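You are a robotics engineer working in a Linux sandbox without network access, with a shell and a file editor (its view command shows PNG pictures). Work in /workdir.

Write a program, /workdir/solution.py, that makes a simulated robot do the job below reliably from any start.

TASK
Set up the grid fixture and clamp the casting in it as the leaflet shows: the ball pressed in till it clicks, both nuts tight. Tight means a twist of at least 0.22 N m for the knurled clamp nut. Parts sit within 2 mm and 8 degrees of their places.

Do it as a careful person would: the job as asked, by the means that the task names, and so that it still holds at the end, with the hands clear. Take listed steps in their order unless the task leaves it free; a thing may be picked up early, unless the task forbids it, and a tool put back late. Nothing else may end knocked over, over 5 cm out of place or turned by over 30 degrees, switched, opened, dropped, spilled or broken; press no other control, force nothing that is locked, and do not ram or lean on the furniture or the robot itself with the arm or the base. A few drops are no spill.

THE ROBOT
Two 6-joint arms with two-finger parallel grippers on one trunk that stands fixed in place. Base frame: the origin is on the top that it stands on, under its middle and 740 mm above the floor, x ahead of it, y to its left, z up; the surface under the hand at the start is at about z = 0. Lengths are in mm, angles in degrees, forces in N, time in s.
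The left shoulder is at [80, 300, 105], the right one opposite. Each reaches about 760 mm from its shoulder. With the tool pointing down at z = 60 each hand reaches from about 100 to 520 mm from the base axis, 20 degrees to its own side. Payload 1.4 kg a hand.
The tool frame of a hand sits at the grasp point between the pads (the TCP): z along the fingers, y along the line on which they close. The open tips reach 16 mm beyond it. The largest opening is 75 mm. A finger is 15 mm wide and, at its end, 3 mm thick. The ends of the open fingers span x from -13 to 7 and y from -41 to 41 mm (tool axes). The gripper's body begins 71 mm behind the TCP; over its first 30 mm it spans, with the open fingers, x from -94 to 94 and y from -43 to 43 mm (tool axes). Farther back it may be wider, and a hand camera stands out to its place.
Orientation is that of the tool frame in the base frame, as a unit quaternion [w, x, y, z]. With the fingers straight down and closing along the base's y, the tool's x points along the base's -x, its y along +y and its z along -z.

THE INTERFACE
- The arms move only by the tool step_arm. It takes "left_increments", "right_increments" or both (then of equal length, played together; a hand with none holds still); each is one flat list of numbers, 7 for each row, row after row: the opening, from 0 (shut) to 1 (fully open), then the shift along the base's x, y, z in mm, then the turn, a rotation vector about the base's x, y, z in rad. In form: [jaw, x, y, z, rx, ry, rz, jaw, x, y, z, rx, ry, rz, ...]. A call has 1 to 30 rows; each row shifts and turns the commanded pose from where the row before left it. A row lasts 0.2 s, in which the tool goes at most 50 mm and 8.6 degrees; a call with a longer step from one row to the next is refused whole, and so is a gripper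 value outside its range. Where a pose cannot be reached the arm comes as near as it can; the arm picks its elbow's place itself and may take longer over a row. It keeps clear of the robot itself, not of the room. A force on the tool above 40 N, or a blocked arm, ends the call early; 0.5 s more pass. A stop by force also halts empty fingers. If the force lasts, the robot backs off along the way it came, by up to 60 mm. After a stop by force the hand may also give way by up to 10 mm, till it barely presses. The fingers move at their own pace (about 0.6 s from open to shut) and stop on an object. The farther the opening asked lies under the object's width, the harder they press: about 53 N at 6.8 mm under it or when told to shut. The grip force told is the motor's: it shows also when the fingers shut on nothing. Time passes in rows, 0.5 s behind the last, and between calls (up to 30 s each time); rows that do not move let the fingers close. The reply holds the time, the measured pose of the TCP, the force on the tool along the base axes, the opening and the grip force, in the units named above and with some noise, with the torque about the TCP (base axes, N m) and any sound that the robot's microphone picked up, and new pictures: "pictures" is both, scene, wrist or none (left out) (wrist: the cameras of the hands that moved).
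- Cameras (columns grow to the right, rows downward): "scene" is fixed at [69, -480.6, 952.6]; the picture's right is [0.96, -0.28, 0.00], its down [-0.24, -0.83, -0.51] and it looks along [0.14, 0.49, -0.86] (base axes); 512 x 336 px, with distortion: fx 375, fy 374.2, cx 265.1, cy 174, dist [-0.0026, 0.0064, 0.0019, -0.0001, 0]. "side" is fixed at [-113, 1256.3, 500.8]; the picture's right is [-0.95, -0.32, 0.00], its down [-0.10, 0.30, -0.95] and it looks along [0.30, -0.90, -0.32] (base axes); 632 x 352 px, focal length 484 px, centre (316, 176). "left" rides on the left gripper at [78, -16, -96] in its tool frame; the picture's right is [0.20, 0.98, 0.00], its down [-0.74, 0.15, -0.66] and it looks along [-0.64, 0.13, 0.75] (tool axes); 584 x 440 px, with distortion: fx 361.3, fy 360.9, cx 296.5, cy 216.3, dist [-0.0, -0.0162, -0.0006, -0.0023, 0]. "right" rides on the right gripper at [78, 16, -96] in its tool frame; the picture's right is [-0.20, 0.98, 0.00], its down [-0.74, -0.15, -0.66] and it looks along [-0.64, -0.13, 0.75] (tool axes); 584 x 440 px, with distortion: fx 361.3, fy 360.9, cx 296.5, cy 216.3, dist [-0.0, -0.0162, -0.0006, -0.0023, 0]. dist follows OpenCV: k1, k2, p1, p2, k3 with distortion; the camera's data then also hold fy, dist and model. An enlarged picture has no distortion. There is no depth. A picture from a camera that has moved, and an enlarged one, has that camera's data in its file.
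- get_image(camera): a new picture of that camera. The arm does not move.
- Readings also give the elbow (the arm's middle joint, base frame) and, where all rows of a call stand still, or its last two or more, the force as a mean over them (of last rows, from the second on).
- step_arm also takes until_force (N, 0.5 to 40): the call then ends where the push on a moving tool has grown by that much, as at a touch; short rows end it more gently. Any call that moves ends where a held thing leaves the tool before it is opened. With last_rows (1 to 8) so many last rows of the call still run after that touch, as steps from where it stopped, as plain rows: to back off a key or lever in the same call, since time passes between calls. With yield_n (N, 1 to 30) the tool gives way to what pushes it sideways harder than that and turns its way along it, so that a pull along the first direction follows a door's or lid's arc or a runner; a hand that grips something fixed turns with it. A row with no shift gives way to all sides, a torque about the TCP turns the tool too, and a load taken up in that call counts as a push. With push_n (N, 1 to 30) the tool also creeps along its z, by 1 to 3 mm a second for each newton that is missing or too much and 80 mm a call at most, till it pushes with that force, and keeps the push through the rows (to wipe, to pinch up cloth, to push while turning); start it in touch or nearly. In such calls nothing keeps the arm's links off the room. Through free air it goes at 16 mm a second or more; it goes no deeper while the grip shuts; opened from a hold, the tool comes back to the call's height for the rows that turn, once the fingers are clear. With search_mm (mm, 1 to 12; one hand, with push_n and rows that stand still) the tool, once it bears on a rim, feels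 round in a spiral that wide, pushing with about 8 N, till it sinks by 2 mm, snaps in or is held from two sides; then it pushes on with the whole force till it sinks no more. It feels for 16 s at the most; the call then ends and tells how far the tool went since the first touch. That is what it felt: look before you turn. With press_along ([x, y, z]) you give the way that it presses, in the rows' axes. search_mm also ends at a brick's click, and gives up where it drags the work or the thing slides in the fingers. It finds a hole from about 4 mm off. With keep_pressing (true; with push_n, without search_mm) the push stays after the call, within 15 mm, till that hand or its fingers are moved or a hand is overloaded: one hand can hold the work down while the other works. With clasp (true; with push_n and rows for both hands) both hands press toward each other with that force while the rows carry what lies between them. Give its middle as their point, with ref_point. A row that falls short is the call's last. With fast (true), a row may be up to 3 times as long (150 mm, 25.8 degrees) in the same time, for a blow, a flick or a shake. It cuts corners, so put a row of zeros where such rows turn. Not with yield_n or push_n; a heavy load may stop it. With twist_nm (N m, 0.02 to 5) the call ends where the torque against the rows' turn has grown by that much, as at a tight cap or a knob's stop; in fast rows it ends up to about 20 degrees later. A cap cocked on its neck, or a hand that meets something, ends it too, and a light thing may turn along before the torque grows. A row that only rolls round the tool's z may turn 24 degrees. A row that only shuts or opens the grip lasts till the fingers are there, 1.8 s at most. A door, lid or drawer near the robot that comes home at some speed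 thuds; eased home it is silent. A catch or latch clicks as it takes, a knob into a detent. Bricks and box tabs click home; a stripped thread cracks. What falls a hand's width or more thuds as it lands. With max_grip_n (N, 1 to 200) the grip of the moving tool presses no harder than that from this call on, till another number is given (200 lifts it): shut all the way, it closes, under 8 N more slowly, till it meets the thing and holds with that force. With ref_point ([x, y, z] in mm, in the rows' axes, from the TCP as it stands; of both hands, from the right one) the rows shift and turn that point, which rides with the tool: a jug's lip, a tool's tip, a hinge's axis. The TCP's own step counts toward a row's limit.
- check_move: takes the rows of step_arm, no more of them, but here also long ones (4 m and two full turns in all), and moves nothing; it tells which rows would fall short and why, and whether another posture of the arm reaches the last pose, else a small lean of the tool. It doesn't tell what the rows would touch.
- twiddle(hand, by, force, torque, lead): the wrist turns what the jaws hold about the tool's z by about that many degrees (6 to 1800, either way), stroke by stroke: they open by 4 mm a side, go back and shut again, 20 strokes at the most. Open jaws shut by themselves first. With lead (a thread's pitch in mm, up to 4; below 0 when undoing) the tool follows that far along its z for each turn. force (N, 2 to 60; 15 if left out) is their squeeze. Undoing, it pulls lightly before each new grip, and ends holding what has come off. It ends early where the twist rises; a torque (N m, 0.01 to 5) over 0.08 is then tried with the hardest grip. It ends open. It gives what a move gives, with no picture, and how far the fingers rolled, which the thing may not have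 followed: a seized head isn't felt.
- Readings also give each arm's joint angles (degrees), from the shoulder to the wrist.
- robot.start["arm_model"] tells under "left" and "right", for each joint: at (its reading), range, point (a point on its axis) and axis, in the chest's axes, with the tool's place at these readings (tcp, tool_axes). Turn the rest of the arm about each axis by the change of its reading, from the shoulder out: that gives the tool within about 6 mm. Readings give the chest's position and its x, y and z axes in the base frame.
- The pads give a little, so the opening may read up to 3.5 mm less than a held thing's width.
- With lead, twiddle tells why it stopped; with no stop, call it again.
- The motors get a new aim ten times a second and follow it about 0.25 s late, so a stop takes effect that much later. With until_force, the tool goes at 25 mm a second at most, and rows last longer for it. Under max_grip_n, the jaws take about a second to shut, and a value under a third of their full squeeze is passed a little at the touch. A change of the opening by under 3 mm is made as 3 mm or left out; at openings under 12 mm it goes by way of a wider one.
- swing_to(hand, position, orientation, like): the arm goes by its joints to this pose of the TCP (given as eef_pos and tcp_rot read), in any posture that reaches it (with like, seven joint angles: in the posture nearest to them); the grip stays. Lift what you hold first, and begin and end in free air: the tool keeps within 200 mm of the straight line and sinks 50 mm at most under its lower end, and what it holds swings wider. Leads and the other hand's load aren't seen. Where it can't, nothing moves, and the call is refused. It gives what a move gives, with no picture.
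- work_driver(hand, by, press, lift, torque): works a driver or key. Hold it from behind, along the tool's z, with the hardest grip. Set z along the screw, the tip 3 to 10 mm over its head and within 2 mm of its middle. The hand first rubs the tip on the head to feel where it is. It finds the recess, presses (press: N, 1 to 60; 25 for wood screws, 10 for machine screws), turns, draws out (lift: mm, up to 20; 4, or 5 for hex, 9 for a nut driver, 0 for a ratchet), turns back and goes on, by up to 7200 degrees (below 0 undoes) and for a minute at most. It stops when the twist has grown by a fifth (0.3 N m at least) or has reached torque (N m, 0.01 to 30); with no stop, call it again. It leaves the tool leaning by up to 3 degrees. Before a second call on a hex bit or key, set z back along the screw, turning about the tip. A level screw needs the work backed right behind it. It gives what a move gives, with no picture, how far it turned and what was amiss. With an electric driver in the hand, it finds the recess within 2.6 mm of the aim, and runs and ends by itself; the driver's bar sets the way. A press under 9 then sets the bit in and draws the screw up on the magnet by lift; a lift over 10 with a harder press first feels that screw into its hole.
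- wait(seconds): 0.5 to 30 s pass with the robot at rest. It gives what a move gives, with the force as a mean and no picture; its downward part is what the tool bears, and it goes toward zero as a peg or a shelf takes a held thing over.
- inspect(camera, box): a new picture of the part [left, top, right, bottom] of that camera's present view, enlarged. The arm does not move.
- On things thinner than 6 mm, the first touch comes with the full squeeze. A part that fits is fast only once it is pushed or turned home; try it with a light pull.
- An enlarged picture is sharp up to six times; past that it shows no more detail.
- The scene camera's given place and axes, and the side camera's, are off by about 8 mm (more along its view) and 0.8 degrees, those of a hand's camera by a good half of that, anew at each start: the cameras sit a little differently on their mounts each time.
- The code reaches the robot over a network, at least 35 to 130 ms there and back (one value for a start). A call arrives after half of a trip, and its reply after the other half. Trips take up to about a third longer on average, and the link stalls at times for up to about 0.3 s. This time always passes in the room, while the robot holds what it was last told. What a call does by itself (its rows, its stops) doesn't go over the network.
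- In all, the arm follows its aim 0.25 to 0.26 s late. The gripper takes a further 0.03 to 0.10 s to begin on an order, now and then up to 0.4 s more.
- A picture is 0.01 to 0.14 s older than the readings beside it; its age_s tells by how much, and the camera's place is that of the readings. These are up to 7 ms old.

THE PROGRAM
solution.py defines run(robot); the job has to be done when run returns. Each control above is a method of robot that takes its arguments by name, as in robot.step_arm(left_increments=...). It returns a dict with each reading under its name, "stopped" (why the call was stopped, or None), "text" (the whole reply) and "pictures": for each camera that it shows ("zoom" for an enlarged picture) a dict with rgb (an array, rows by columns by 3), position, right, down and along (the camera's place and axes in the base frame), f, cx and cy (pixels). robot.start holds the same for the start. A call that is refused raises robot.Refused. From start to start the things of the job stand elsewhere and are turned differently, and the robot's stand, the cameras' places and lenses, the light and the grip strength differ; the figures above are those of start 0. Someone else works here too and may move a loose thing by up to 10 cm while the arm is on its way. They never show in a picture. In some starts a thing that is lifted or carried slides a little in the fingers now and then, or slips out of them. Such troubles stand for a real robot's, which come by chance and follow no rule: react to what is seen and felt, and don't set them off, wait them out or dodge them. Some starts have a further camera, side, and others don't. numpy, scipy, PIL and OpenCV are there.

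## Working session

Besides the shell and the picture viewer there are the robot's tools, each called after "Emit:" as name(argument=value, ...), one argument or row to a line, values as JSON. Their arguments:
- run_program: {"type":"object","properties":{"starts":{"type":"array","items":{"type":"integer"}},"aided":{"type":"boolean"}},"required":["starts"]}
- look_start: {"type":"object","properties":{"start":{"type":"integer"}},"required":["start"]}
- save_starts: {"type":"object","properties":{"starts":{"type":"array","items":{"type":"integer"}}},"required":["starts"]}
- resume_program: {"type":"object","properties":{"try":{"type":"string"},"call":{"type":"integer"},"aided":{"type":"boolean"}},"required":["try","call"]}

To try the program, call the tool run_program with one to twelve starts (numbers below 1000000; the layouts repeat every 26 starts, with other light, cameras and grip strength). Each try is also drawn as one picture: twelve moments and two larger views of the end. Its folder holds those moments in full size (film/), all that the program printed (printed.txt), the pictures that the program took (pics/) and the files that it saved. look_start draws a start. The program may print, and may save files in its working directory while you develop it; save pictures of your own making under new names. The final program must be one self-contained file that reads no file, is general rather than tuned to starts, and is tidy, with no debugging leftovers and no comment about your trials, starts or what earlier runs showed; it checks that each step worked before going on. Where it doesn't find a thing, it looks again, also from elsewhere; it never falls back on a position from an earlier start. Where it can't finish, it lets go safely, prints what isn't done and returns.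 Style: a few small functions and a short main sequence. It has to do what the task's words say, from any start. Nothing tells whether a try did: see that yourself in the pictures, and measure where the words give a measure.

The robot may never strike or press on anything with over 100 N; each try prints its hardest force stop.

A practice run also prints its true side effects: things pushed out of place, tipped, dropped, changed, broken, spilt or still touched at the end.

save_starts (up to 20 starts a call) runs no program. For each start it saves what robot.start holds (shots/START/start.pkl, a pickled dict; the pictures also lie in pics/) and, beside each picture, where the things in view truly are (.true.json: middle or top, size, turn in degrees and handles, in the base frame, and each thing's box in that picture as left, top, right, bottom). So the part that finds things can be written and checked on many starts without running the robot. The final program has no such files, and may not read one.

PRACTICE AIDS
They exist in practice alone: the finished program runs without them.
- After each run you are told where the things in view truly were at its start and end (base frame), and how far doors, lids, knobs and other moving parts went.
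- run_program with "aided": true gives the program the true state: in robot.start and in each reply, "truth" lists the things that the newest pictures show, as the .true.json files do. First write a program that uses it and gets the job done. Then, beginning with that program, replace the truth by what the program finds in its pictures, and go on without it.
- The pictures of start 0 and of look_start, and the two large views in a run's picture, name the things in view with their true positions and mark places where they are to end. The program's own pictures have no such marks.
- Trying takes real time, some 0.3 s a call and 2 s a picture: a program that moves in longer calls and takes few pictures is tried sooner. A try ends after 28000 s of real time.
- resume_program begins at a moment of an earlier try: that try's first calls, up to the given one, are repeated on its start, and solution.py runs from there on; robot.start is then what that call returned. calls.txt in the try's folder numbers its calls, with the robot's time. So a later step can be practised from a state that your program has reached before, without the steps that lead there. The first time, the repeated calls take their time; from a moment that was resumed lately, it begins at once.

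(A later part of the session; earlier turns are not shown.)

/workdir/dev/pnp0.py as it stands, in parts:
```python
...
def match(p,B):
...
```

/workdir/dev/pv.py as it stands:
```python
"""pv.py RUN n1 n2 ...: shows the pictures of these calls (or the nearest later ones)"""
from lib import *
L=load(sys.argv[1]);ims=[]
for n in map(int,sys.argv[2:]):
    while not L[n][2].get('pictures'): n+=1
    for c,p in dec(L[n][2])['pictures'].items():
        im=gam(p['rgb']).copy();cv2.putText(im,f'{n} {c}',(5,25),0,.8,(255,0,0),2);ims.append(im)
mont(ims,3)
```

View /workdir/pics/m.png

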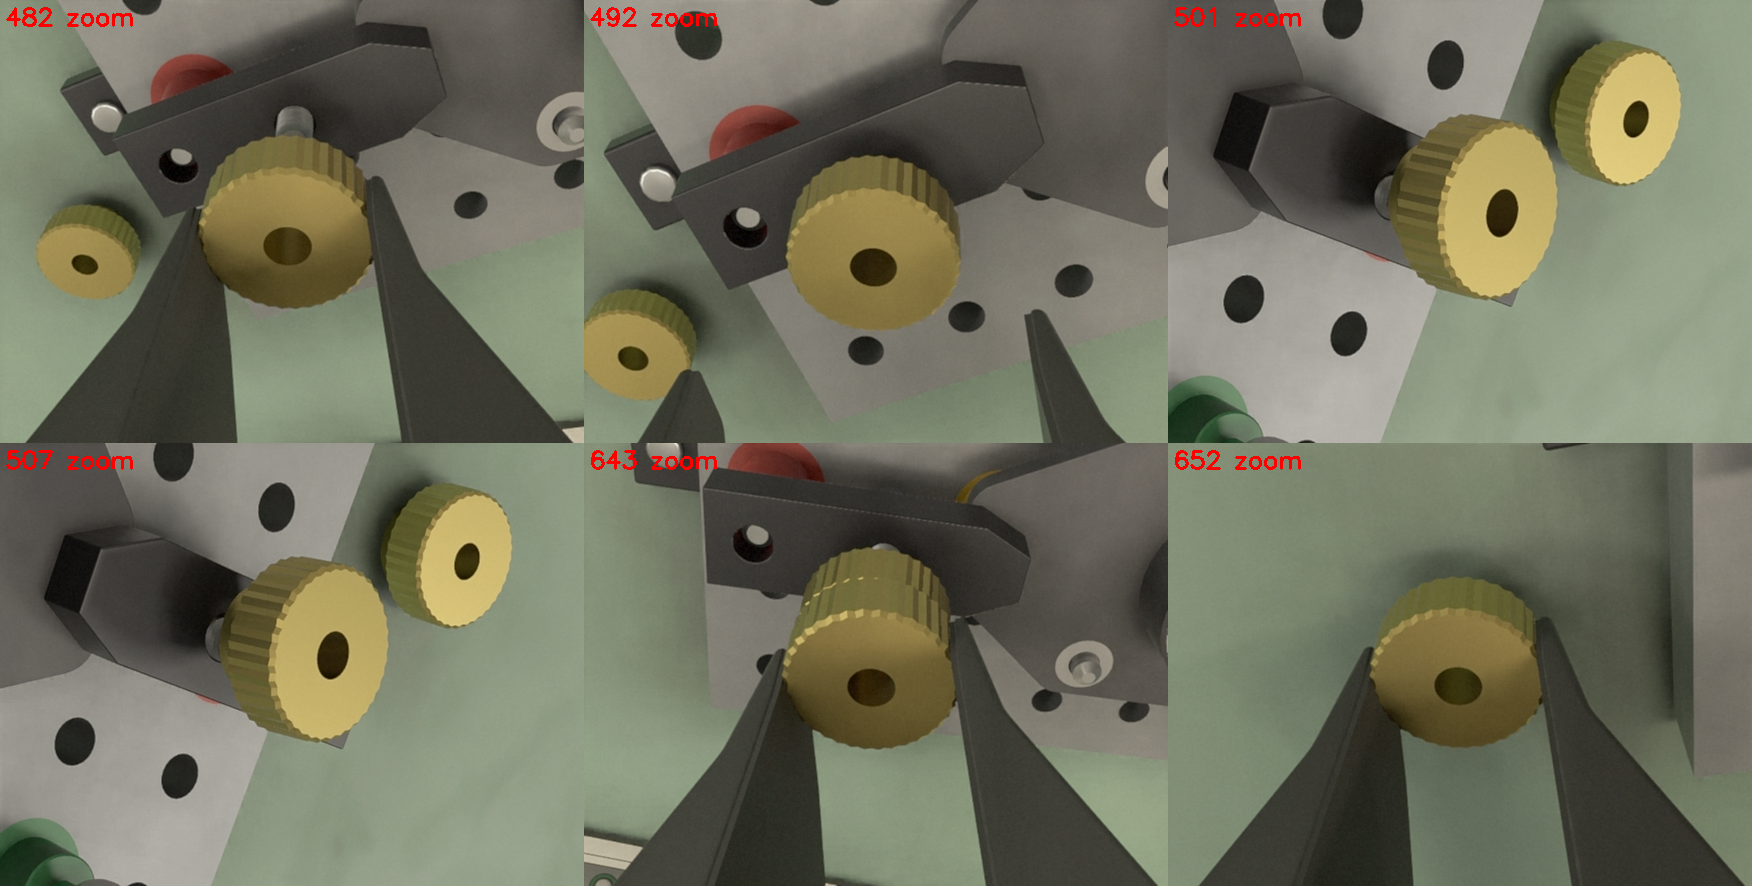

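```bash
cd /workdir/dev && cat > t89.py <<'E'
import glob,re,numpy as np
rows=[]
for f in sorted(glob.glob('/workdir/runs/0[3-5]*_start*/notes.txt')):
    L=[l for l in open(f) if 'check_move' not in l]
    kind=None;last={}
    for l in L:
        m=re.match(r'\[(\d+) (\d+)\] +(\w+)(.*)',l)
        if not m: continue
        n,t,w,r=m.groups()
        nums=lambda s:[float(x) for x in re.findall(r'-?\d+\.?\d*(?:e-?\d+)?',s)]
        if w=='leg': kind=' '.join(r.split()[:2]);last={}
        if kind=='clamp nut':
            if w in('over','down','home'): last[w]=nums(r)
            if w=='seated' and 'home' in last:
                s=nums(r);rows.append((f.split('/')[3],n,last['over'][:3],last['down'][:3],last['home'][:3],last['home'][6:9],s[0],s[2:5]));last={}
print(len(rows))
rows.sort(key=lambda r:-r[4][2])
for r in rows[:40]: print(*r)
print('bad:')
for r in rows:
    if r[6]<0.6 or r[7][2]>2.3: print(*r)
z=np.array([r[4][2] for r in rows]);print(np.percentile(z,[5,50,90,95,99]))
E
python3 t89.py
```

```text
201
052_start98 1108 [-0.2, 0.4, -0.05] [3.12, 0.11, 2.2] [3.94, -1.1, 2.46] [-0.2, -0.4, -0.8] 0.14 [0.71, 0.38, 0.82]
030_start13 671 [-1.42, -0.25, -0.62] [0.68, -0.41, 2.05] [0.76, 0.44, 2.26] [0.2, -1.0, 3.1] 0.88 [0.24, -1.06, -0.11]
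052_start98 492 [-0.85, -1.46, 0.77] [1.74, 0.15, 2.04] [1.45, 0.17, 2.22] [-0.5, -0.1, 0.2] 0.54 [0.53, 2.19, 4.31]
031_start36 783 [-0.24, 0.31, 3.14] [1.62, 1.15, 1.47] [2.44, 0.55, 2.1] [2.9, 3.7, 3.0] 0.58 [0.78, 2.43, 2.21]
030_start7 665 [0.18, -0.35, 0.56] [-0.79, 0.22, 1.05] [-0.21, 0.09, 1.99] [0.8, 2.7, 0.1] 0.87 [-0.62, -0.45, -5.74]
030_start1 678 [-0.25, 0.25, 0.37] [1.26, 1.64, 1.36] [0.31, 0.88, 1.96] [0.6, -0.9, -0.5] 0.91 [0.16, -0.4, 0.84]
039_start87 515 [0.07, -0.49, -0.28] [1.08, -0.31, 1.52] [1.17, -0.59, 1.81] [3.3, -2.6, 2.8] 0.87 [-0.13, -0.32, 0.8]
033_start62 625 [-1.27, 0.17, 1.49] [1.28, 1.59, 1.18] [1.16, 1.7, 1.77] [-1.2, -0.5, -1.7] 0.53 [-2.23, 0.16, 3.32]
030_start1 834 [-1.56, 0.11, -0.82] [-0.83, 0.33, 0.94] [-0.58, 0.2, 1.73] [2.2, 0.5, -0.3] 0.78 [-0.14, -0.12, 1.45]
031_start36 817 [0.03, -0.32, 0.37] [1.22, -1.25, 0.98] [0.4, -1.56, 1.61] [-1.2, 1.4, -1.0] 0.89 [-0.37, -0.47, 1.06]
039_start87 664 [-0.27, 0.54, 0.33] [1.15, 2.49, 1.3] [0.92, 1.05, 1.53] [1.5, 2.3, 1.7] 0.88 [0.14, -0.33, 0.72]
052_start102 711 [-0.22, 0.3, -0.13] [0.37, 0.19, 0.81] [0.11, -0.58, 1.42] [0.5, 0.8, -0.3] 0.85 [-0.12, 0.23, 1.58]
040_start91 466 [1.24, 1.71, 0.57] [0.05, -0.32, 0.84] [0.04, -0.5, 1.41] [2.6, 2.6, 1.5] 0.92 [0.22, -0.21, 0.79]
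051_start51 259 [-0.88, 0.75, -0.66] [-0.12, -0.19, 1.46] [-0.04, -0.34, 1.4] [-4.8, 1.6, -3.4] 0.81 [-0.29, -0.13, 1.03]
032_start42 680 [-0.06, 1.34, -3.68] [0.67, -0.95, 1.13] [0.65, -0.85, 1.31] [4.2, 0.9, 0.3] 0.93 [-0.2, -0.21, 0.58]
052_start104 725 [-0.88, -0.29, 2.28] [-0.16, -0.17, 0.68] [1.38, -0.89, 1.31] [-1.5, -2.1, -2.7] 0.86 [-0.15, -0.09, 0.44]
052_start103 792 [0.54, 0.68, 0.22] [0.21, 1.68, 1.11] [-0.04, 0.42, 1.3] [-1.9, 1.4, -1.2] 0.85 [-0.36, -0.24, 1.14]
049_start76 681 [0.26, 0.01, 0.13] [-0.13, -0.12, 1.01] [0.06, 0.03, 1.27] [2.9, -0.3, 1.9] 0.72 [0.08, -1.12, -6.24]
040_start92 708 [-0.66, 0.02, 0.18] [0.46, 0.25, 0.77] [0.45, -0.15, 1.26] [-1.9, -1.0, -1.3] 0.89 [-0.69, -0.68, 0.93]
033_start33 743 [0.43, 0.39, -0.04] [-0.52, 0.12, 0.41] [-0.32, 0.29, 1.24] [0.4, -2.0, -1.9] 0.81 [0.03, 0.23, 1.5]
031_start40 734 [0.37, -0.06, -0.63] [-0.35, -0.24, 0.75] [-0.65, 0.45, 1.17] [-1.5, -0.2, -0.2] 0.85 [1.73, -0.17, 1.79]
039_start85 669 [-0.4, -1.21, 1.82] [-1.43, 0.95, 0.74] [0.41, -0.34, 1.17] [-1.4, -0.9, -0.1] 0.74 [-1.08, 0.17, -6.13]
032_start39 614 [0.4, 0.49, 1.69] [-0.35, 0.47, 0.68] [-0.13, 0.69, 1.15] [0.2, 0.0, -1.0] 0.9 [0.28, -0.23, 0.83]
039_start78 710 [-0.14, -1.57, -1.55] [0.65, -0.48, 0.86] [0.91, -0.43, 1.15] [-0.3, -0.6, -0.1] 0.87 [-0.11, 0.06, 0.54]
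052_start98 699 [0.42, 0.03, -0.26] [-0.5, 0.19, 0.89] [-0.0, -0.47, 1.14] [-2.2, 0.0, -1.6] 0.84 [-0.29, -0.12, 0.83]
033_start66 700 [0.96, 0.48, 1.44] [-0.9, 0.38, 0.49] [-0.88, -0.69, 1.12] [1.0, 0.7, 1.0] 0.89 [-0.05, 0.2, 0.05]
032_start16 729 [0.3, -0.49, 0.3] [0.11, -0.32, 0.75] [0.66, -1.12, 1.1] [0.2, -0.9, 0.6] 0.92 [0.02, -0.13, 0.54]
039_start83 702 [1.03, -0.77, -1.32] [-1.21, 1.23, 0.44] [-1.36, 1.55, 1.09] [4.6, 5.7, 3.7] 0.91 [0.31, -0.12, 0.92]
036_start61 620 [-0.43, -0.49, 0.07] [0.26, 0.32, 0.3] [0.46, 0.34, 1.05] [0.1, 1.0, 0.3] 0.87 [0.12, -0.23, 0.74]
032_start16 537 [-0.09, 0.8, -1.72] [0.46, -0.12, 0.51] [0.39, -0.09, 1.02] [1.0, 0.2, -0.9] 0.9 [-0.15, -0.3, 0.88]
036_start63 730 [-0.23, -0.61, -1.47] [-0.26, 0.6, 0.68] [0.59, -0.33, 1.0] [-2.6, -1.5, -2.7] 0.86 [0.15, -0.3, 0.83]
039_start84 669 [1.24, 0.69, -0.55] [0.29, 0.87, 0.49] [0.57, -0.16, 1.0] [2.0, 2.4, 0.2] 0.86 [0.19, -0.48, 0.73]
033_start55 659 [0.19, 0.44, 2.03] [0.41, -0.06, 0.21] [1.36, -0.3, 0.99] [-1.0, 0.1, 0.4] 0.9 [0.41, -0.35, 0.99]
049_start47 577 [0.24, 0.0, 0.07] [0.4, 0.25, 0.18] [0.85, -0.02, 0.98] [2.9, 2.9, -0.3] 0.85 [0.17, -0.37, 0.79]
052_start94 639 [-0.01, -0.36, -0.03] [0.43, -1.12, 0.46] [0.71, -1.26, 0.98] [4.3, 0.6, 2.3] 0.93 [0.04, -0.08, 0.49]
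032_start42 487 [0.01, 0.64, 1.1] [0.41, 0.27, 1.22] [0.37, 0.39, 0.97] [3.4, 3.2, 2.1] 0.85 [-0.13, -0.37, 0.87]
030_start6 679 [-0.02, -0.11, 0.13] [1.14, 1.76, 1.84] [0.45, 0.14, 0.9] [2.1, 1.9, 0.6] 0.86 [0.12, -0.44, 0.68]
040_start24 673 [0.06, -0.68, 1.91] [-0.81, 0.52, 0.64] [0.18, -0.15, 0.88] [0.8, 0.8, 0.6] 0.88 [0.32, -0.76, 0.35]
052_start105 530 [-0.31, -0.35, 0.63] [-0.06, 0.41, 0.55] [0.44, -0.07, 0.88] [2.6, 2.2, -0.4] 0.87 [0.12, -0.4, 0.84]
030_start6 529 [0.42, 0.06, 0.5] [0.22, -0.07, 0.67] [0.24, 1.17, 0.87] [1.5, 0.1, 1.4] 0.81 [0.01, -0.29, 0.74]
bad:
052_start98 1108 [-0.2, 0.4, -0.05] [3.12, 0.11, 2.2] [3.94, -1.1, 2.46] [-0.2, -0.4, -0.8] 0.14 [0.71, 0.38, 0.82]
052_start98 492 [-0.85, -1.46, 0.77] [1.74, 0.15, 2.04] [1.45, 0.17, 2.22] [-0.5, -0.1, 0.2] 0.54 [0.53, 2.19, 4.31]
031_start36 783 [-0.24, 0.31, 3.14] [1.62, 1.15, 1.47] [2.44, 0.55, 2.1] [2.9, 3.7, 3.0] 0.58 [0.78, 2.43, 2.21]
033_start62 625 [-1.27, 0.17, 1.49] [1.28, 1.59, 1.18] [1.16, 1.7, 1.77] [-1.2, -0.5, -1.7] 0.53 [-2.23, 0.16, 3.32]
[-0.15  0.46  1.17  1.53  2.22]
```

```bash
cd /workdir/dev && cat src/55_spot* src/60_arm* src/70_cell*
```

```text
# ---------------------------------------------------------------- finding loose things

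STEP = 3.0
CHART = np.stack(np.meshgrid(np.arange(-546, 547, STEP), np.arange(-345, 330, STEP), [-TOP]), -1)[:, :, 0]
STILL = 1e-3  # the slack of what is known not to move


def match_outline(evidence, solid, angles, least):
    """Poses on the chart, best first, where the evidence fills a solid's outline but not the band round it."""
    half, scores = int(solid.radius / STEP) + 6, []
    for angle in angles:
        corners = apply(turn(2, angle), solid.rings[0])[:, :2] / STEP + half
        inside = cv2.fillConvexPoly(np.zeros((2 * half + 1,) * 2, np.float32), np.int32(16 * corners), 1, shift=4)
        band = cv2.dilate(inside, np.ones((9, 9))) - inside
        scores.append(cv2.filter2D(np.float32(evidence), -1, inside / inside.sum() - band / band.sum(),
                                   borderType=cv2.BORDER_CONSTANT))
    best, angles = np.max(scores, 0), angles[np.argmax(scores, 0)]
    peaks = (best > least) & (best == cv2.dilate(best, np.ones((half, half))))
    return (shift(CHART[peaks]) @ turn(2, angles[peaks]))[np.argsort(-best[peaks])]


def empty_rings(picture, plate):
    """The outlines in the picture of the coloured rings whose hole is seen to be open."""
    outlines = []
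    for place in plate @ np.array([place for kind in PEGS for place in kind.places]):
        pixels = picture.project(apply(place, np.array([circle(radius, 0) for radius in (1, 3, 5, 8, 16)])))
        values = picture.sample(pixels).max(2)
        if np.percentile(values[:3], 20) < 0.7 * np.median(values[3]):
            outlines.append(np.int32(pixels[4].round()))
    return outlines


def blobs(picture, paint, blanks):
    """The middles of the patches of this paint, outside the blanks, that are about as large as a small part."""
    middles, mask = [], np.uint8(likeness(picture.rgb, paint) > 0.5)
    for blank in blanks:
        cv2.fillConvexPoly(mask, blank, 0)
    for outline in cv2.findContours(mask, cv2.RETR_EXTERNAL, cv2.CHAIN_APPROX_SIMPLE)[0]:
        moments = cv2.moments(cv2.convexHull(outline))
        middle = np.array([moments["m10"], moments["m01"]]) / max(moments["m00"], 1)
        if 60 < moments["m00"] / picture.scale(picture.on_level(middle, 20)) ** 2 < 1600:
            middles.append(middle)
    return np.reshape(middles, (-1, 2))


def postures(kind, picture, pixel, level):
    """The poses in which a round part could rest at this level, or in a hole, with its body at this pixel."""
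    poses = []
    for rest in kind.rests + [np.eye(4)] * int(level == TOP):
        for angle in DEG * np.arange(0, 360, 360 if on_end(rest) else 30):
            pose = shift(0, 0, level) @ turn(2, angle) @ rest
            body = apply(pose, kind.grip)
            poses.append(shift(picture.on_level(pixel, body[2]) - body) @ pose)
    return poses


def on_end(pose):
    return abs(pose[2, 2]) > 0.9


def best_fit(picture, kind, guesses, reach):
    """The part that best bears out one of these guesses, or its reverse; from afar, upright ones are favoured."""
    if not kind.round:
        points = kind.hull[0].points
        guesses = guesses + [guess @ shift((points.min(0) + points.max(0)) * [1, 1, 0]) @ turn(2, np.pi)
                             for guess in guesses]
    parts = []
    for guess in guesses:
        if kind.round:
            slack = [0.7, STILL, STILL, STILL] if on_end(guess) else [1, 0.05, 0.05, 0.3]
        else:
            slack = [4, 0.1, 0.1, 0.3] if guess[2, 3] > TOP + 3 else [0.7, STILL, STILL, 0.3]
        flat = np.interp(unit(picture.eye - guess[:3, 3])[2], [0.35, 0.5], [5, 0])  # then its size tells its distance
        fit = fit_pose(picture, kind.shape, guess, [6 + 2 * flat, 6 + 2 * flat, slack[0] + flat, *slack[1:]], reach)
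        odd = kind is not BALL and guess[2, 2] < 0.9 and picture.grain(guess[:3, 3]) > 0.3
        parts.append(Part(kind, fit.pose, fit.support * fit.count / (fit.count + 2) - 0.1 * odd))
    return max(parts, key=lambda part: part.support)


# ---------------------------------------------------------------- moving an arm

DITHER = DEG * np.array([0.5, 1, -1, 1, 0.8, 0.5])  # about the joints' dead bands
STIFFNESS = np.array([80, 80, 80, 16, 12, 10])  # of the joints, in N m to a radian
OPEN, HOVER = 75.0, 42.0
SAG = 40.0  # how much higher the motors have to aim under the casting's weight, at most


def raised(tool, heights):
    return shift(np.multiply.outer(heights, Z)) @ tool


def tucked(*postures):
    """The postures' headings, with the arm folded so that it swings past the trunk."""
    return np.array([[q[0], *DEG * np.array([-40, 110, 80, 0, 0])] for q in postures])


class Arm:
    """One arm: its last readings, its motors' aim and the part that it holds."""

    def __init__(self, robot, side, calibration):
        self.robot, self.side, self.calibration = robot, side, calibration
        self.name = "left" if side > 0 else "right"
        self.reading, self.opening, self.clicked = robot.start, OPEN, False
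        self.part, self.held, self.snags = None, None, []  # held is the part's pose in the tool frame
        self.aim, self.rest = self.joints, DEG * np.array([65 * side, -15, 88, 76, 0, 0])
        self.gains = balance(robot.start["pictures"][self.name]["rgb"])

    def read(self, key):
        return np.array(self.reading[f"{self.name}_{key}"], float)

    @property
    def errors(self):
        return self.calibration.errors(self.side)

    @property
    def joints(self):
        pose = shift(self.read("eef_pos"))
        pose[:3, :3] = Rotation.from_quat(np.roll(self.read("tcp_rot"), -1)).as_matrix()
        return joints_for(self.side, pose, 1.0)

    @property
    def lead(self):
        return np.clip((self.aim - self.joints) / (0.3 * DEG), -1, 1)

    @property
    def tool(self):
        return true_tool(self.side, self.errors, self.joints, self.lead)

    @property
    def load(self):
        return [solid.moved(self.held) for solid in self.part.kind.hull] if self.part else []

    def grips(self, width=None):
        """Whether the fingers are shut on something so wide, or else on the part that they took."""
        width = width or self.part.kind.span(inv(self.held))
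        return abs(self.read("grip_width") - width + 0.5) < 3.5 and self.read("grip_force") > 10

    def joints_at(self, tools):
        q = joints_for(self.side, inv(true_base(self.side, self.errors)) @ tools)
        return q - joint_errors(self.errors, q)

    def over(self, tools, heights):
        """Poses so high over these; far out they also draw back, to stay within the arm's reach."""
        out = norm((tools[..., :3, 3] - shoulder(self.side))[..., :2], axis=-1, keepdims=True)
        way = Z - np.interp(out, [620, 660], [0, 0.33]) * tools[..., :3, 2] * [1, 1, 0]
        return shift(np.asarray(heights)[..., None] * way) @ tools

    def parked(self):
        """The room that the arm takes at rest, with a margin."""
        elbow, _, tool = links(self.side, self.rest)
        return [box(65, 65, -264, 55).moved(elbow), box(125, 75, -215, 35, (0, 0)).moved(tool),
                box(85, 65, -55, 300, (-30, 0)).moved(elbow @ turn(1, self.rest[2]))]

    def gaps(self, q, obstacles, opening=None, load=None):
        """How far the arm, its hand and its load stay from the obstacles at each row of joint angles."""
        tools, elbows = true_tool(self.side, self.errors, q), links(self.side, q)[0]
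        solids = hand(self.side, opening or self.opening) + (self.load if load is None else load)
        return np.min([gaps_between(solids, tools, obstacles),
                       gaps_between(solids, inv(elbows) @ tools, [UPPER_ARM]),
                       gaps_between([WRIST], tools @ shift(-44, 0, 0) @ turn(2, -q[:, 5]), obstacles),
                       gaps_between([FOREARM], elbows @ turn(1, q[:, 2]), obstacles)], 0)

    def snag(self, what, q=None):
        """Remembers where the hand is, or was to go, so that such poses are shunned; gives the trouble to raise."""
        self.snags.append(self.tool if q is None else true_tool(self.side, self.errors, q))
        return Trouble(f"the {self.name} arm: {what}")

    def call(self, control, **arguments):
        try:
            self.reading = {**self.reading, **getattr(self.robot, control)(**arguments)}
        except self.robot.Refused as refusal:
            raise Trouble(f"the {self.name} arm refused: {refusal}") from None
        self.clicked |= any(sound in self.reading["text"] for sound in ("snap", "click"))

    def rows(self, stations, step=35.0):
        """Rows of joint angles from the present aim through the stations."""
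        rows = [self.aim]
        for q in stations:
            poses = links(self.side, np.linspace(rows[-1], q, 9))[2]
            rates = 8 * np.array([difference(*pair) for pair in zip(poses[1:], poses)])
            count = max(norm(rates[:, :3], axis=1).max() / step, norm(rates[:, 3:], axis=1).max() / (7.5 * DEG))
            rows.extend(np.linspace(rows[-1], q, int(count) + 2)[1:])
        return np.array(rows[1:])

    def increments(self, rows):
        poses = links(self.side, np.vstack([self.aim, rows]))[2]
        steps = [[self.opening / OPEN, *difference(*pair)] for pair in zip(poses[1:], poses)]
        return {f"{self.name}_increments": np.ravel(steps).tolist()}

    def admits(self, stations):
        """Whether the robot finds that it can pass through these joint angles without meeting itself."""
        lengths = norm(np.diff([self.aim, *stations], axis=0), axis=1) + DEG
        counts = ((30 - len(stations)) * lengths / lengths.sum()).astype(int) + 2
        rows = [np.linspace(*stretch)[1:] for stretch in zip([self.aim, *stations], stations, counts)]
        self.call("check_move", **self.increments(np.vstack(rows)))
        return "fall short" not in self.reading["text"]

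    def play(self, rows, leeway=0.0):
        """Steps through rows of joint angles; it is a trouble to fall short of them by more than the leeway."""
        if not np.isfinite(rows).all():
            raise Trouble(f"the {self.name} arm can't reach that far")
        for first in range(0, len(rows), 30):
            self.call("step_arm", pictures="none", **self.increments(rows[first:first + 30]))
            stop, short = self.reading["stopped"], "out of reach" in self.reading["text"]
            goal = rows[first:first + 30][-1]
            self.aim = self.joints if stop or short else goal
            if stop or norm(difference(*links(self.side, np.array([self.aim, goal]))[2])[:3]) > leeway:
                raise self.snag(stop or "a pose was out of reach")

    def set_jaws(self, opening):
        self.opening = opening
        self.play(np.array([self.aim] * 4), np.inf)

    def routes(self, goal):
        """Yields ways to the goal: straight, with the arm raised or bent aside, and with the arm tucked in."""
        lifts = np.outer([6, 12, 20, 30], [0, -1, 0, 0, 0, 0])
        sizes = np.outer(np.linspace(8, 30, 80), [0.5, 1, 1, 1, 0.5, 0])
        bends = DEG * np.vstack([lifts, CHANCE.normal(size=(80, 6)) * sizes])[:, None]
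        folded = tucked(self.aim, goal)
        yield [goal]
        for ends in [*([self.aim, goal] + bends), folded, *(folded + bends / 2)]:
            yield [*np.clip(ends, *(LIMITS + [[4 * DEG], [-4 * DEG]])), goal]

    def travel(self, goal, obstacles):
        """Goes to these joint angles by the first route that is free enough, or else by the freest."""
        if not np.isfinite(goal).all():
            raise Trouble(f"the {self.name} arm can't reach that far")
        needed = min(25, self.gaps(np.array([self.aim, goal]), obstacles).min() - 1)
        gap, route = min(needed, 8) - 0.5, None
        for stations in self.routes(goal):
            rows = self.rows(stations, 15)
            if joint_room(rows).min() >= min(0, joint_room(self.aim)):
                least = self.gaps(rows, obstacles).min()
                if least > gap and self.admits(stations):
                    gap, route = least, stations
            if route and gap >= needed:
                break
        if not route:
            raise self.snag("it has no free way", goal)
        self.play(self.rows(route + [goal]), 25)

    def glide(self, tools, shake=1.0, tail=8, push=0.0, at=11 * Z, leeway=0.0):
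        """Follows the poses with a tremor that overcomes the joints' friction and dies away at the end.

        push adds so many newtons straight down at a point of the tool, by way of the joints' springs.
        """
        goals = self.joints_at(np.array(tools))
        heights = (links(self.side, goals[-1] + 1e-3 * np.eye(7, 6))[2] @ np.r_[at, 1])[:, 2]
        goals = goals - np.multiply.outer(push, (heights[:6] - heights[6]) / STIFFNESS)
        shakes = np.r_[[shake] * len(goals), np.linspace(shake, 0.35, tail), 0]
        shakes *= (-1) ** np.arange(len(shakes))
        rows = np.vstack([goals, [goals[-1]] * (tail + 1)]) + shakes[:, None] * DITHER
        self.play(np.vstack([self.rows(rows[:1], 10), rows[1:]]) if np.isfinite(rows).all() else rows, leeway)

    def settle(self, tool, tolerance=np.inf):
        """Comes to rest at a near pose in free air, and takes the rest as the new aim."""
        miss = np.inf
        for _ in range(3):
            self.glide([tool], 1.4, 19, leeway=15)
            last, miss = miss, norm(self.tool[:3, 3] - tool[:3, 3])
            if miss > max(0.6 * last, 9):
                raise self.snag("something is in its way")
            self.aim = self.joints
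            if miss < tolerance:
                break

    def slide(self, tool, start, end, **style):
        """Glides up or down between two heights over a pose."""
        self.glide(self.over(tool, np.linspace(start, end, int(abs(end - start) / 5) + 2)[1:]), **style)

    def rise(self):
        """Lifts the hand clear, as far as the arm reaches."""
        tools = self.over(self.tool, np.linspace(0, HOVER, 8))
        room = joint_room(self.joints_at(tools))
        self.glide(tools[:max(1, np.cumprod(room >= min(room[0], DEG)).sum())], tail=3)

    def let_go(self, opening):
        self.part = None
        self.set_jaws(min(opening, OPEN))
        self.rise()
        self.aim = self.joints

    def look(self):
        self.call("get_image", camera=self.name)
        return self.picture(self.reading["pictures"][self.name])

    def close_up(self, part):
        """An enlarged picture of a part."""
        whole = self.picture(self.robot.start["pictures"][self.name])
        span = 3 * max(solid.radius for solid in part.kind.hull) + 25
        half = whole.size / 2 * np.clip(span * whole.scale(part.body) / whole.size[1], 1 / 6, 1)
        middle = np.clip(whole.project(part.body), half, whole.size - half)
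        self.call("inspect", camera=self.name, box=np.r_[middle - half, middle + half].round().astype(int).tolist())
        return self.picture(self.reading["pictures"]["zoom"])

    def picture(self, data):
        picture = Picture(data, self.gains)
        picture.side, picture.joints, picture.width = self.side, (self.joints, self.lead), self.read("grip_width")
        return self.calibration.place(picture)


# ---------------------------------------------------------------- looking round the bench

def grid(*ranges):
    """Every combination of the values, as one flat array for each range."""
    return [values.ravel() for values in np.meshgrid(*ranges, indexing="ij")]


class Cell:
    """Both arms and all that is known of the bench."""

    def __init__(self, robot):
        self.calibration = Calibration()
        self.arms = [Arm(robot, side, self.calibration) for side in (1, -1)]
        self.floors, self.parts, self.glimpses, self.busy_at = [TABLE], [], [], None
        # Until they are seen, the things on the bench and behind it are given ample room.
        self.furniture = [box(400, 2000, 0, 300, (785, 0)).moved(turn(2, angle) @ shift(120 * abs(angle), 0, 0))
                          for angle in (-0.8, 0, 0.8)] + [CLUTTER]

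    @property
    def plate(self):
        return self.calibration.plate()

    def hulls(self, but=None):
        return [solid for part in self.parts if part is not but for solid in part.hull]

    def obstacles(self, arm, but=None):
        return self.floors + STANDS + self.furniture + self.hulls(but) + self.other(arm).parked()

    def other(self, arm):
        return self.arms[arm.side > 0]

    def level(self, points):
        """The height of the bench, the plate or the block under these points."""
        flat = points[..., None, :] * [1, 1, 0]
        return np.max([(floor.distance(flat) < 1e-6) * floor.top for floor in self.floors], 0)

    def hover(self, arm, tool, height=HOVER):
        """Brings a hand to rest over a pose."""
        self.go(arm, arm.joints_at(arm.over(tool, height)))
        arm.settle(arm.over(tool, height))

    def park(self, arm):
        if np.abs(arm.aim - arm.rest).max() > 5 * DEG:
            arm.travel(arm.rest, self.obstacles(arm))

    def go(self, arm, q):
        """Parks the other arm and takes this one to the joint angles."""
        self.park(self.other(arm))
        arm.travel(q, self.obstacles(arm))

    def cramped(self, arm, tool):
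        """Whether an open hand that comes down on this pose gets near the robot's own body."""
        return arm.gaps(arm.joints_at(arm.over(tool, [HOVER, 0])), STANDS + self.other(arm).parked(), OPEN).min() < FAR

    def admits(self, arm, tool, opening):
        """Whether the robot lets a hand come down on this pose; it judges by the fingers as they stand."""
        if not self.cramped(arm, tool):
            return True
        self.park(self.other(arm))
        if abs(arm.read("grip_width") - opening) > 3:
            arm.set_jaws(opening)
        (above, q), sway = arm.joints_at(arm.over(tool, [HOVER, 0])), 2.5 * DITHER
        return arm.admits([*tucked(arm.aim, q), above + sway, q + sway, q - sway, above - sway])

    def viewpoints(self, arm, point, distance):
        """Joint angles at which the hand's camera sees the point, and how slanted each view is."""
        azimuth, slant, spin = grid(DEG * np.arange(0, 360, 30), DEG * np.array([8, 20, 32, 44, 55]),
                                    DEG * np.arange(0, 360, 20))
        cameras = shift(point) @ turn(2, azimuth) @ turn(1, slant) @ shift(0, 0, distance) @ DOWN @ turn(2, spin)
        q = arm.joints_at(cameras @ turn(0, -14 * DEG) @ inv(true_mount(arm.side, arm.errors)))
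        keep = (joint_room(q) > 6 * DEG) & (q[:, 2] > 45 * DEG) & (np.abs(q[:, [0, 4]]) < [1.9, 1.1]).all(1)
        for solid in STANDS:
            keep &= ~solid.hides(cameras[:, :3, 3], point + 30 * Z, 15)
        keep[keep] = arm.gaps(q[keep], self.obstacles(arm)) > 30
        return q[keep], slant[keep]

    def look_at(self, point):
        """A picture of this point by whichever hand sees it well, or None."""
        offers = [(abs(slant / DEG - 22) + 8 * norm(q - arm.aim) + 0.1 * distance + 10 * CHANCE.random(), arm, q)
                  for arm in self.arms for distance in (340, 420)
                  for q, slant in zip(*self.viewpoints(arm, point, distance))]
        return self.photograph(*min(offers, key=lambda offer: offer[0])[1:]) if offers else None

    def photograph(self, arm, q):
        """A picture from these joint angles, or None. If it shows the plate, it adds to the calibration."""
        arm.opening = OPEN
        try:
            self.go(arm, q)
            arm.play(np.array([q] * 3))
        except Trouble:
            note("no photo")
            return None
        picture = arm.look()
        guess = spot_plate(picture)
        if guess is not None:
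            fit = fit_pose(picture, PLATE, guess, [5] * 3 + [2 * DEG] * 3, 1.5)
            note("plate", arm.name, round(fit.support, 2), fit.count, tw(fit.pose, self.plate))
            if fit.support > 0.6:
                self.calibration.add_view(picture, fit)
        return self.calibration.place(picture)

    def find_plate(self):
        for x, y in itertools.product((350, 250, 450), (-100, 100, -300, 300)):
            self.look_at(np.array([x, y, 0.0]))
            if self.calibration.plate_known:
                self.furniture = [WALL.moved(self.plate), tent(700).moved(self.plate @ shift(0, 110, -TOP)), CLUTTER]
                return
        raise Trouble("the plate is not to be seen")

    def calibrate(self, arm):
        """Views the plate from postures that differ as much as they can."""
        q = np.vstack([self.viewpoints(arm, self.plate[:3, 3], distance)[0] for distance in (240, 300, 360, 420)])
        novelty, pictures = 100 - norm(q - arm.aim, axis=1), []
        while len(q) and len(self.calibration.views[arm.side]) < 7 and len(pictures) < 12:
            chosen = q[novelty.argmax()]
            novelty = np.minimum(novelty, norm((q - chosen) * [2, 1, 1, 1, 1, 0.7], axis=1))
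            pictures.append(self.photograph(arm, chosen))
        return [picture for picture in pictures if picture]

    def sweep(self, start, pictures=()):
        """Yields pictures of every stretch of the bench that those given don't show, from the start outwards."""
        spots = apply(self.plate, CHART[5:-25:10, 2::10].reshape(-1, 3))
        reach = np.hypot(spots[:, 0] - 60, np.abs(spots[:, 1]) - 300)
        spots = spots[(reach > 90) & (reach < 660) & (norm(spots, axis=1) > 90) & (spots[:, 0] > 0)]
        for picture in pictures:
            spots = spots[~picture.shows(spots, STANDS, 30)]
        while len(spots):
            gaps = norm(spots - spots[norm(spots - start, axis=1).argmin()], axis=1)
            picture = self.look_at(spots[gaps < 200].mean(0))
            note("sweep", len(spots), spots[gaps < 200].mean(0), picture and picture.side)
            spots = spots[(gaps > 50) & ~(picture.shows(spots, STANDS, 30) if picture else gaps < 100)]
            if picture:
                yield picture

    def chart(self, picture, points, screens):
        """The picture's colours at points of the plate's frame, and whether each point is seen."""
        points = apply(self.plate, points)
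        return picture.sample(picture.project(points)), picture.shows(points, screens)

    def find_furniture(self, pictures):
        """Places the leaflet and the wooden block."""
        plate = [solid.moved(self.plate) for solid in PLATE.solids]
        paper = wood = 0
        for picture in pictures:
            colours, seen = self.chart(picture, CHART, STANDS + plate)
            paper += seen * (1.5 * greyness(colours) - 0.5)
            colours, seen = self.chart(picture, CHART + BLOCK.top * Z, STANDS + plate)
            wood += seen * (2 * likeness(colours, "wood") - 1)
        blocks = match_outline(np.clip(wood, -1, 1), BLOCK, DEG * np.arange(0, 180, 2), 0.7)
        feet = match_outline(np.clip(paper, -1, 1), box(210, 50, 0, 1, (0, 50)), DEG * np.arange(-30, 31), 0.4)
        note("furniture", [(pose[:2, 3], heading(pose[:, 0]) / DEG) for pose in [*blocks[:1], *feet[:1]]])
        self.floors = [TABLE, plate[0]] + [BLOCK.moved(self.plate @ pose) for pose in blocks[:1]]
        leaflet = [tent(215).moved(self.plate @ pose) for pose in feet[:1]]
        self.furniture = [WALL.moved(self.plate), *plate[1:], *leaflet]

    def round_parts(self, picture, screens):
        """Yields the parts that are told by their colour."""
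        rings = empty_rings(picture, self.plate)
        for kind in PEGS + [NUT]:
            for pixel in blobs(picture, kind.paint, rings):
                guesses = []
                for floor in self.floors:
                    point = picture.on_level([pixel], floor.top + 12)
                    charted = (np.abs(apply(inv(self.plate), point)[0, :2]) < -CHART[0, 0, :2]).all()
                    if charted and self.level(point) == floor.top and picture.shows(point, screens, 12):
                        guesses += postures(kind, picture, pixel, floor.top)
                if guesses:
                    yield best_fit(picture, kind, guesses, 4)

    def dark_parts(self, picture, screens, lost):
        """Yields the parts that are grey against the bench, or dark against the plate or the block.

        One of the kind that is lost may also lie on top of what is on the plate.
        """
        levels = self.level(apply(self.plate, CHART))
        colours, seen = self.chart(picture, CHART + np.multiply.outer(levels + 10, Z), screens)
        value = colours.max(2)
        lightest = cv2.dilate(value * ((levels > 0) & seen), np.ones((31, 31)))
        dark = np.where(levels > 0, np.clip(6 - 10 * value / (lightest + 1), -1, 1), greyness(colours))
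        for kind in (CASTING, STRAP):
            least = 0.9 - 0.3 * (kind is lost) * (levels == TOP)
            for pose in self.plate @ match_outline(seen * dark, kind.hull[0], DEG * np.arange(0, 180, 10), least):
                level, ray = self.level(pose[:3, 3]), (picture.eye - pose[:3, 3]) / picture.eye[2]
                heights = [0, 14, 25] if kind is lost and level == TOP else [0]
                yield best_fit(picture, kind, [shift(height * ray) @ raised(pose, level) for height in heights], 7)

    def twin(self, part):
        """The known part, if any, that takes up the same room."""
        near = min(self.parts, key=lambda other: norm(other.body - part.body), default=None)
        return near if near and norm(near.body - part.body) < (17 if near.kind.round else 25) else None

    def take_stock(self, picture, lost=None):
        """Brings the loose parts up to date with a picture."""
        screens = STANDS + self.furniture + self.floors[1:] + self.other(picture).parked()
        screens += [solid for part in self.parts if part.seated for solid in part.hull]
        for part in self.parts:
            if not part.seated and picture.shows(part.body[None] + 3 * Z, screens + self.hulls(part), 30):
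                part.support *= 1 if best_fit(picture, part.kind, [part.pose], 6).support > 0.3 else 0.7
        self.parts = [part for part in self.parts if part.seated or part.support > 0.4]
        for new in [*self.round_parts(picture, screens), *self.dark_parts(picture, screens, lost)]:
            old = self.twin(new)
            if not old:
                (self.parts if new.support > 0.5 else self.glimpses).append(new)
            elif not old.seated and new.support > old.support and new.kind is old.kind:
                old.pose, old.support = new.pose, new.support
            elif not old.seated and new.support > old.support:
                self.parts[self.parts.index(old)] = new
        self.parts = [part for part in self.parts
                      if part.seated or self.level(part.body) != TOP or part in self.loose(part.kind)]

    def survey(self):
        """Calibrates the arms on the plate and finds everything on the bench."""
        for arm in self.arms:
            arm.play(arm.rows([np.r_[arm.aim[0], arm.rest[1:]], arm.rest]))
        self.find_plate()
        pictures = [picture for arm in self.arms[::-1] for picture in self.calibrate(arm)]
        self.calibration.pin_plate()
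        self.busy_at = self.plate[:3, 3]
        pictures += self.sweep(2000 * Y, [self.calibration.place(picture) for picture in pictures])
        self.find_furniture([self.calibration.place(picture) for picture in pictures])
        for picture in pictures:
            self.take_stock(picture)
        note("stock", *[f"\n   {p.kind.name} {p.support:.2f} {p.body} {p.pose[2, 2]:.0f}" for p in self.parts])

    def free_places(self, kind):
        return [place for place in kind.places if not any(part.place is place for part in self.parts)]

    def unfinished(self):
        return [part for part in self.parts if part.seated and not part.done]

    def finished(self, kind):
        return sum(part.kind is kind and part.done for part in self.parts) == len(kind.places)

    def loose(self, kind):
        """The best attested loose parts of a kind, as many as are still needed."""
        parts = [part for part in self.parts if part.kind is kind and not part.seated]
        return sorted(parts, key=lambda part: -part.support)[:len(self.free_places(kind))]

    def search(self, kind):
        """Looks for missing parts of a kind, from where a hand was last busy outwards.

        If none is seen for sure, the likeliest glimpse of one is followed up.
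        """
        start, self.glimpses = self.busy_at * [1, 1, 0], []
        pictures = itertools.chain(filter(None, map(self.look_at, [start] * 2)), self.sweep(start))
        while len(self.loose(kind)) < len(self.free_places(kind)) and (picture := next(pictures, None)):
            self.take_stock(picture, kind)
        glimpses = [part for part in self.glimpses if part.kind is kind and part.support > 0.2 and not self.twin(part)]
        if not self.loose(kind):
            self.parts += sorted(glimpses, key=lambda part: part.support)[-1:]
```

```bash
cd /workdir/dev && grep -h TROUBLE ../runs/0{39,40,49,52}_start*/notes.txt | sed 's/^\[[0-9 ]*\] //; s/the \(left\|right\) arm: //; s/row [0-9]*/row N/; s/(\(left\|right\) hand)//' | cut -c1-110 | sort | uniq -c | sort -rn; grep -v check_move ../runs/052_start103/notes.txt | awk -F'[][ ]' '$2>=200 && $2<=340' | grep -v "sweep\|firm" | cut -c1-170 | head -70
```

```text
     19 TROUBLE the strap clamp can't be gripped where it lies
     15 TROUBLE the rest pad can't be gripped where it lies
     15 TROUBLE stopped in row N : the held thing left the tool; the commanded pose is now the measured one
     10 TROUBLE the tooling ball can't be gripped where it lies
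      7 TROUBLE the rest pad is no longer where it was
      5 TROUBLE no loose casting is to be seen
      4 TROUBLE the clamp nut can't be gripped where it lies
      3 TROUBLE the tooling ball is no longer where it was
      2 TROUBLE the fingers missed the clamp nut
      2 TROUBLE the clamp nut did not sit in its place
      2 TROUBLE the casting is no longer where it was
      2 TROUBLE something is in its way
      1 TROUBLE the rest pad did not go into its place
      1 TROUBLE the locating pin is no longer where it was
      1 TROUBLE the heel post is no longer where it was
      1 TROUBLE the fingers missed the tooling ball
      1 TROUBLE the fingers missed the strap clamp
      1 TROUBLE the fingers missed the rest pad
      1 TROUBLE the clamp nut is no longer where it was
      1 TROUBLE the casting did not sit in its place
      1 TROUBLE stopped in row N : the arm was blocked (arm near the robot's body); the commanded pose is now the meas
[200 0]   plate 0.8 777 [-0.9   0.41  0.58  0.11  0.03 -0.  ]
[203 389]   over [ 0.09 -0.96  0.02  0.02 -0.11 -0.21]
[204 394]   down [ 2.48  1.9  13.5   0.08 -0.75  0.02] [-0.8  0.7  2.9]
[205 400]   down [ 2.39  0.78 13.51  0.01 -0.88 -0.11] [ 1.  -3.3  5.4]
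[206 406]   down [ 1.07  0.52 13.49  0.19 -0.71 -0.16] [-0.4 -0.5  4.3]
[207 411]   down [ 1.53  0.31 13.56 -0.06 -0.65 -0.14] [-0.4  1.2  3.8]
[210 0]   held 0.67 189 [ 0.24  0.25 -0.44  0.14 -0.62 -0.19]
[211 0]   plate 0.8 773 [-0.53  1.1   0.64  0.11  0.15  0.11]
[214 433]   over [ 0.48  0.08  0.58  0.11 -0.01 -0.14]
[215 439]   down [ 0.45  0.09 13.73  0.11 -0.84  0.02] [-0.6  0.8  3.1]
[216 444]   down [ 0.17  0.38 13.49  0.31 -0.7  -0.03] [-0.7 -0.6  3.4]
[217 450]   down [-0.37 -0.72 13.6   0.05 -0.82 -0.23] [ 0.2 -1.2  3.4]
[218 455]   down [ 0.57  0.39 13.49  0.21 -0.76 -0.19] [-1.1  1.2  2.7]
[221 0]   held 0.59 175 [-0.09  0.26  0.06 -0.16  0.01  0.23]
[222 0]   plate 0.8 774 [-0.5   1.16  0.74  0.13  0.15 -0.02]
[225 478]   over [-0.18 -0.57  0.55  0.2   0.11 -0.25]
[226 483]   down [ 0.96  0.79 13.45  0.11 -0.75 -0.23] [-0.8  1.9  2.9]
[227 488]   down [ 1.38  1.39 13.44  0.26 -0.95 -0.17] [-0.7  1.7  3.1]
[228 494]   down [ 1.41  0.65 13.53 -0.13 -0.75 -0.17] [ 0.8 -3.   4.3]
[229 500]   down [ 0.69  1.3  13.63  0.18 -0.71 -0.18] [0.6 0.4 3.7]
[230 505]   down [ 1.31  1.98 13.28  0.58 -0.84 -0.25] [-0.1  1.2  4. ]
[233 0]   held 0.67 202 [-0.11 -0.05  0.04 -0.19 -0.11  0.28]
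[234 0]   plate 0.8 769 [-0.38  1.27  0.91  0.25  0.1  -0.01]
[237 528]   over [ 0.05  1.04  0.16  0.08  0.13 -0.02]
[238 533]   down [ 1.19  0.04 13.43  0.39 -0.9  -0.45] [-1.1  3.4  2.5]
[239 538]   down [ 0.34 -0.68 13.08  0.29 -0.86 -0.37] [0.  0.4 3.4]
[240 544]   down [-0.03 -0.65 13.25  0.52 -0.88 -0.42] [-0.4  1.1  3. ]
[241 550]   down [ 0.92 -0.29 13.56  0.57 -0.86 -0.36] [-1.7  2.4  2.5]
[242 555]   down [ 0.35  0.03 13.31  0.58 -1.   -0.39] [-1.4  1.   2.4]
[243 561]   down [ 1.52  0.06 13.74  0.1  -1.05 -0.13] [-0.3  0.2  3.5]
[249 0]   held 0.71 212 [-0.19 -0.06  0.25  0.09  0.06 -0.09]
[252 586] TROUBLE the left arm: the rest pad did not go into its place
[254 591] leg rest pad 54.0 left from [753.73 362.39  26.18] 1 tilt 55 to [332.08 103.58  22.  ] 1 tilt 55 span 22
[259 0] loose rest pad 0 0.75 [ 4.24  3.43  0.6  -0.   -0.02 -0.  ]
[259 0] TROUBLE the rest pad can't be gripped where it lies
[263 0] leg rest pad 57.0 left from [754.76 365.69  21.04] 1 tilt 55 to [332.08 103.58  22.  ] 1 tilt 55 span 22
[268 0] loose rest pad 0 0.73 [ 4.52  1.05  5.85  0.   -0.01 -0.  ]
[268 0] TROUBLE the rest pad can't be gripped where it lies
[272 0] leg rest pad 64.0 left from [754.78 365.36  21.2 ] 1 tilt 55 to [332.08 103.58  22.  ] 1 tilt 55 span 22
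[277 0] loose rest pad 0 0.72 [ 3.64  1.5   5.47 -0.   -0.01 -0.  ]
[277 0] TROUBLE the rest pad can't be gripped where it lies
[281 0] leg rest pad 59.0 left from [754.68 366.68  21.12] 1 tilt 55 to [332.08 103.58  22.  ] 1 tilt 55 span 22
[286 0] loose rest pad 0 0.73 [ 4.2  -0.63  5.68 -0.   -0.02 -0.  ]
[286 0] TROUBLE the rest pad can't be gripped where it lies
[290 0] leg rest pad 68.0 left from [754.78 367.    21.13] 1 tilt 55 to [332.08 103.58  22.  ] 1 tilt 55 span 22
[295 0] loose rest pad 0 0.72 [ 3.64 -0.27  5.82 -0.   -0.01 -0.  ]
[295 0] TROUBLE the rest pad can't be gripped where it lies
[299 0] leg rest pad 64.0 left from [755.39 365.9   21.15] 1 tilt 55 to [332.08 103.58  22.  ] 1 tilt 55 span 22
[304 0] loose rest pad 0 0.81 [-0.21  0.06 -0.7   0.01 -0.    0.  ]
[305 786]   miss 7.745431929501507
[306 788]   at grip 37 [ 1.59  1.47 -0.91  0.21 -0.5   0.34] [0.6 0.1 0.6]
[312 0]   held 0.37 94 [-0.75  0.44 -0.46  0.17  1.29 -0.27]
[313 0]   plate 0.98 545 [ 0.51 -1.17  1.   -0.13 -0.17 -0.06]
[316 816]   over [-1.3   0.14  0.03 -0.02  0.06 -0.04]
[317 821]   down [-0.15  3.05  4.11  0.6   0.23  0.3 ] [ 0.8 -0.2  0. ]
[318 825]   home [-0.57  2.45  2.17 -0.71  0.46  0.21] [-3.   3.4  5.4]
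[321 0]   plate 0.98 434 [ 1.   -0.89  1.08 -0.03 -0.25  0.03]
[322 0]   seated rest pad 0.85 186 [ 0.18  0.14  0.29 -0.05  0.08 -0.  ] [0.85 0.85 0.22 0.25]
[322 0] leg locating pin 18.0 left from [295.96 373.66  20.9 ] 1 tilt 5 to [374.49 102.58  22.  ] 1 tilt 5 span 18
[327 0] loose locating pin 0.73 0.82 [ 0.8   0.51 -0.81  0.   -0.01 -0.  ]
[328 847]   at grip 36 [-0.05 -0.53  1.25 -0.01 -0.15 -0.16] [-0.4  0.6  0.4]
[334 0]   held 0.78 251 [-0.16  0.3  -0.35  0.2   0.17 -0.02]
[335 0]   plate 1.0 779 [-0.07 -0.71  0.09 -0.17 -0.03 -0.12]
[337 869]   over [ 0.19  0.19 -0.37  0.13  0.11 -0.1 ]
[338 874]   down [ 0.41  0.33  3.9   0.19 -0.18  0.15] [-1.8  0.8 -1.2]
[339 878]   home [ 0.61  0.42 -0.09 -0.36 -0.11  0.06] [ 0.8 -0.6  0.2]
```

```bash
cd /workdir/dev && grep -v check_move ../runs/052_start103/notes.txt | awk -F'[][ ]' '$2>=180 && $2<=201' | cut -c1-170; python3 pv.py 052_start103 199 200 210 211 233 312
```

```text
[180 327]   over [-0.15 -0.21  0.02 -0.21  0.09 -0.1 ]
[181 332]   down [-0.39  0.38  6.01 -0.04 -0.12  0.38] [ 1.  -0.5  0.3]
[182 336]   home [ 0.03 -0.26  0.72  0.07 -0.43  0.21] [ 1.2 -0.6  0.6]
[185 0]   plate 1.0 726 [ 1.15  0.02  0.34 -0.02 -0.23 -0.02]
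[186 0]   seated rest pad 0.82 182 [-0.08  0.11  0.27 -0.21 -0.18 -0.  ] [0.82 0.82 0.25 0.26]
[186 0] leg rest pad 44.0 left from [752.39 361.11  21.02] 1 tilt 55 to [332.08 103.58  22.  ] 1 tilt 55 span 22
[192 0] loose rest pad 0 0.72 [ 1.34  1.28  5.16 -0.   -0.02 -0.  ]
[193 360]   at grip 38 [-0.22  0.13  0.51  0.01  0.16 -0.21] [ 8.5  0.8 -0.1]
[199 0]   held 0.55 166 [ 0.49 -0.62 -2.7  -0.22  0.73  0.32]
[200 0]   plate 0.8 777 [-0.9   0.41  0.58  0.11  0.03 -0.  ]
```

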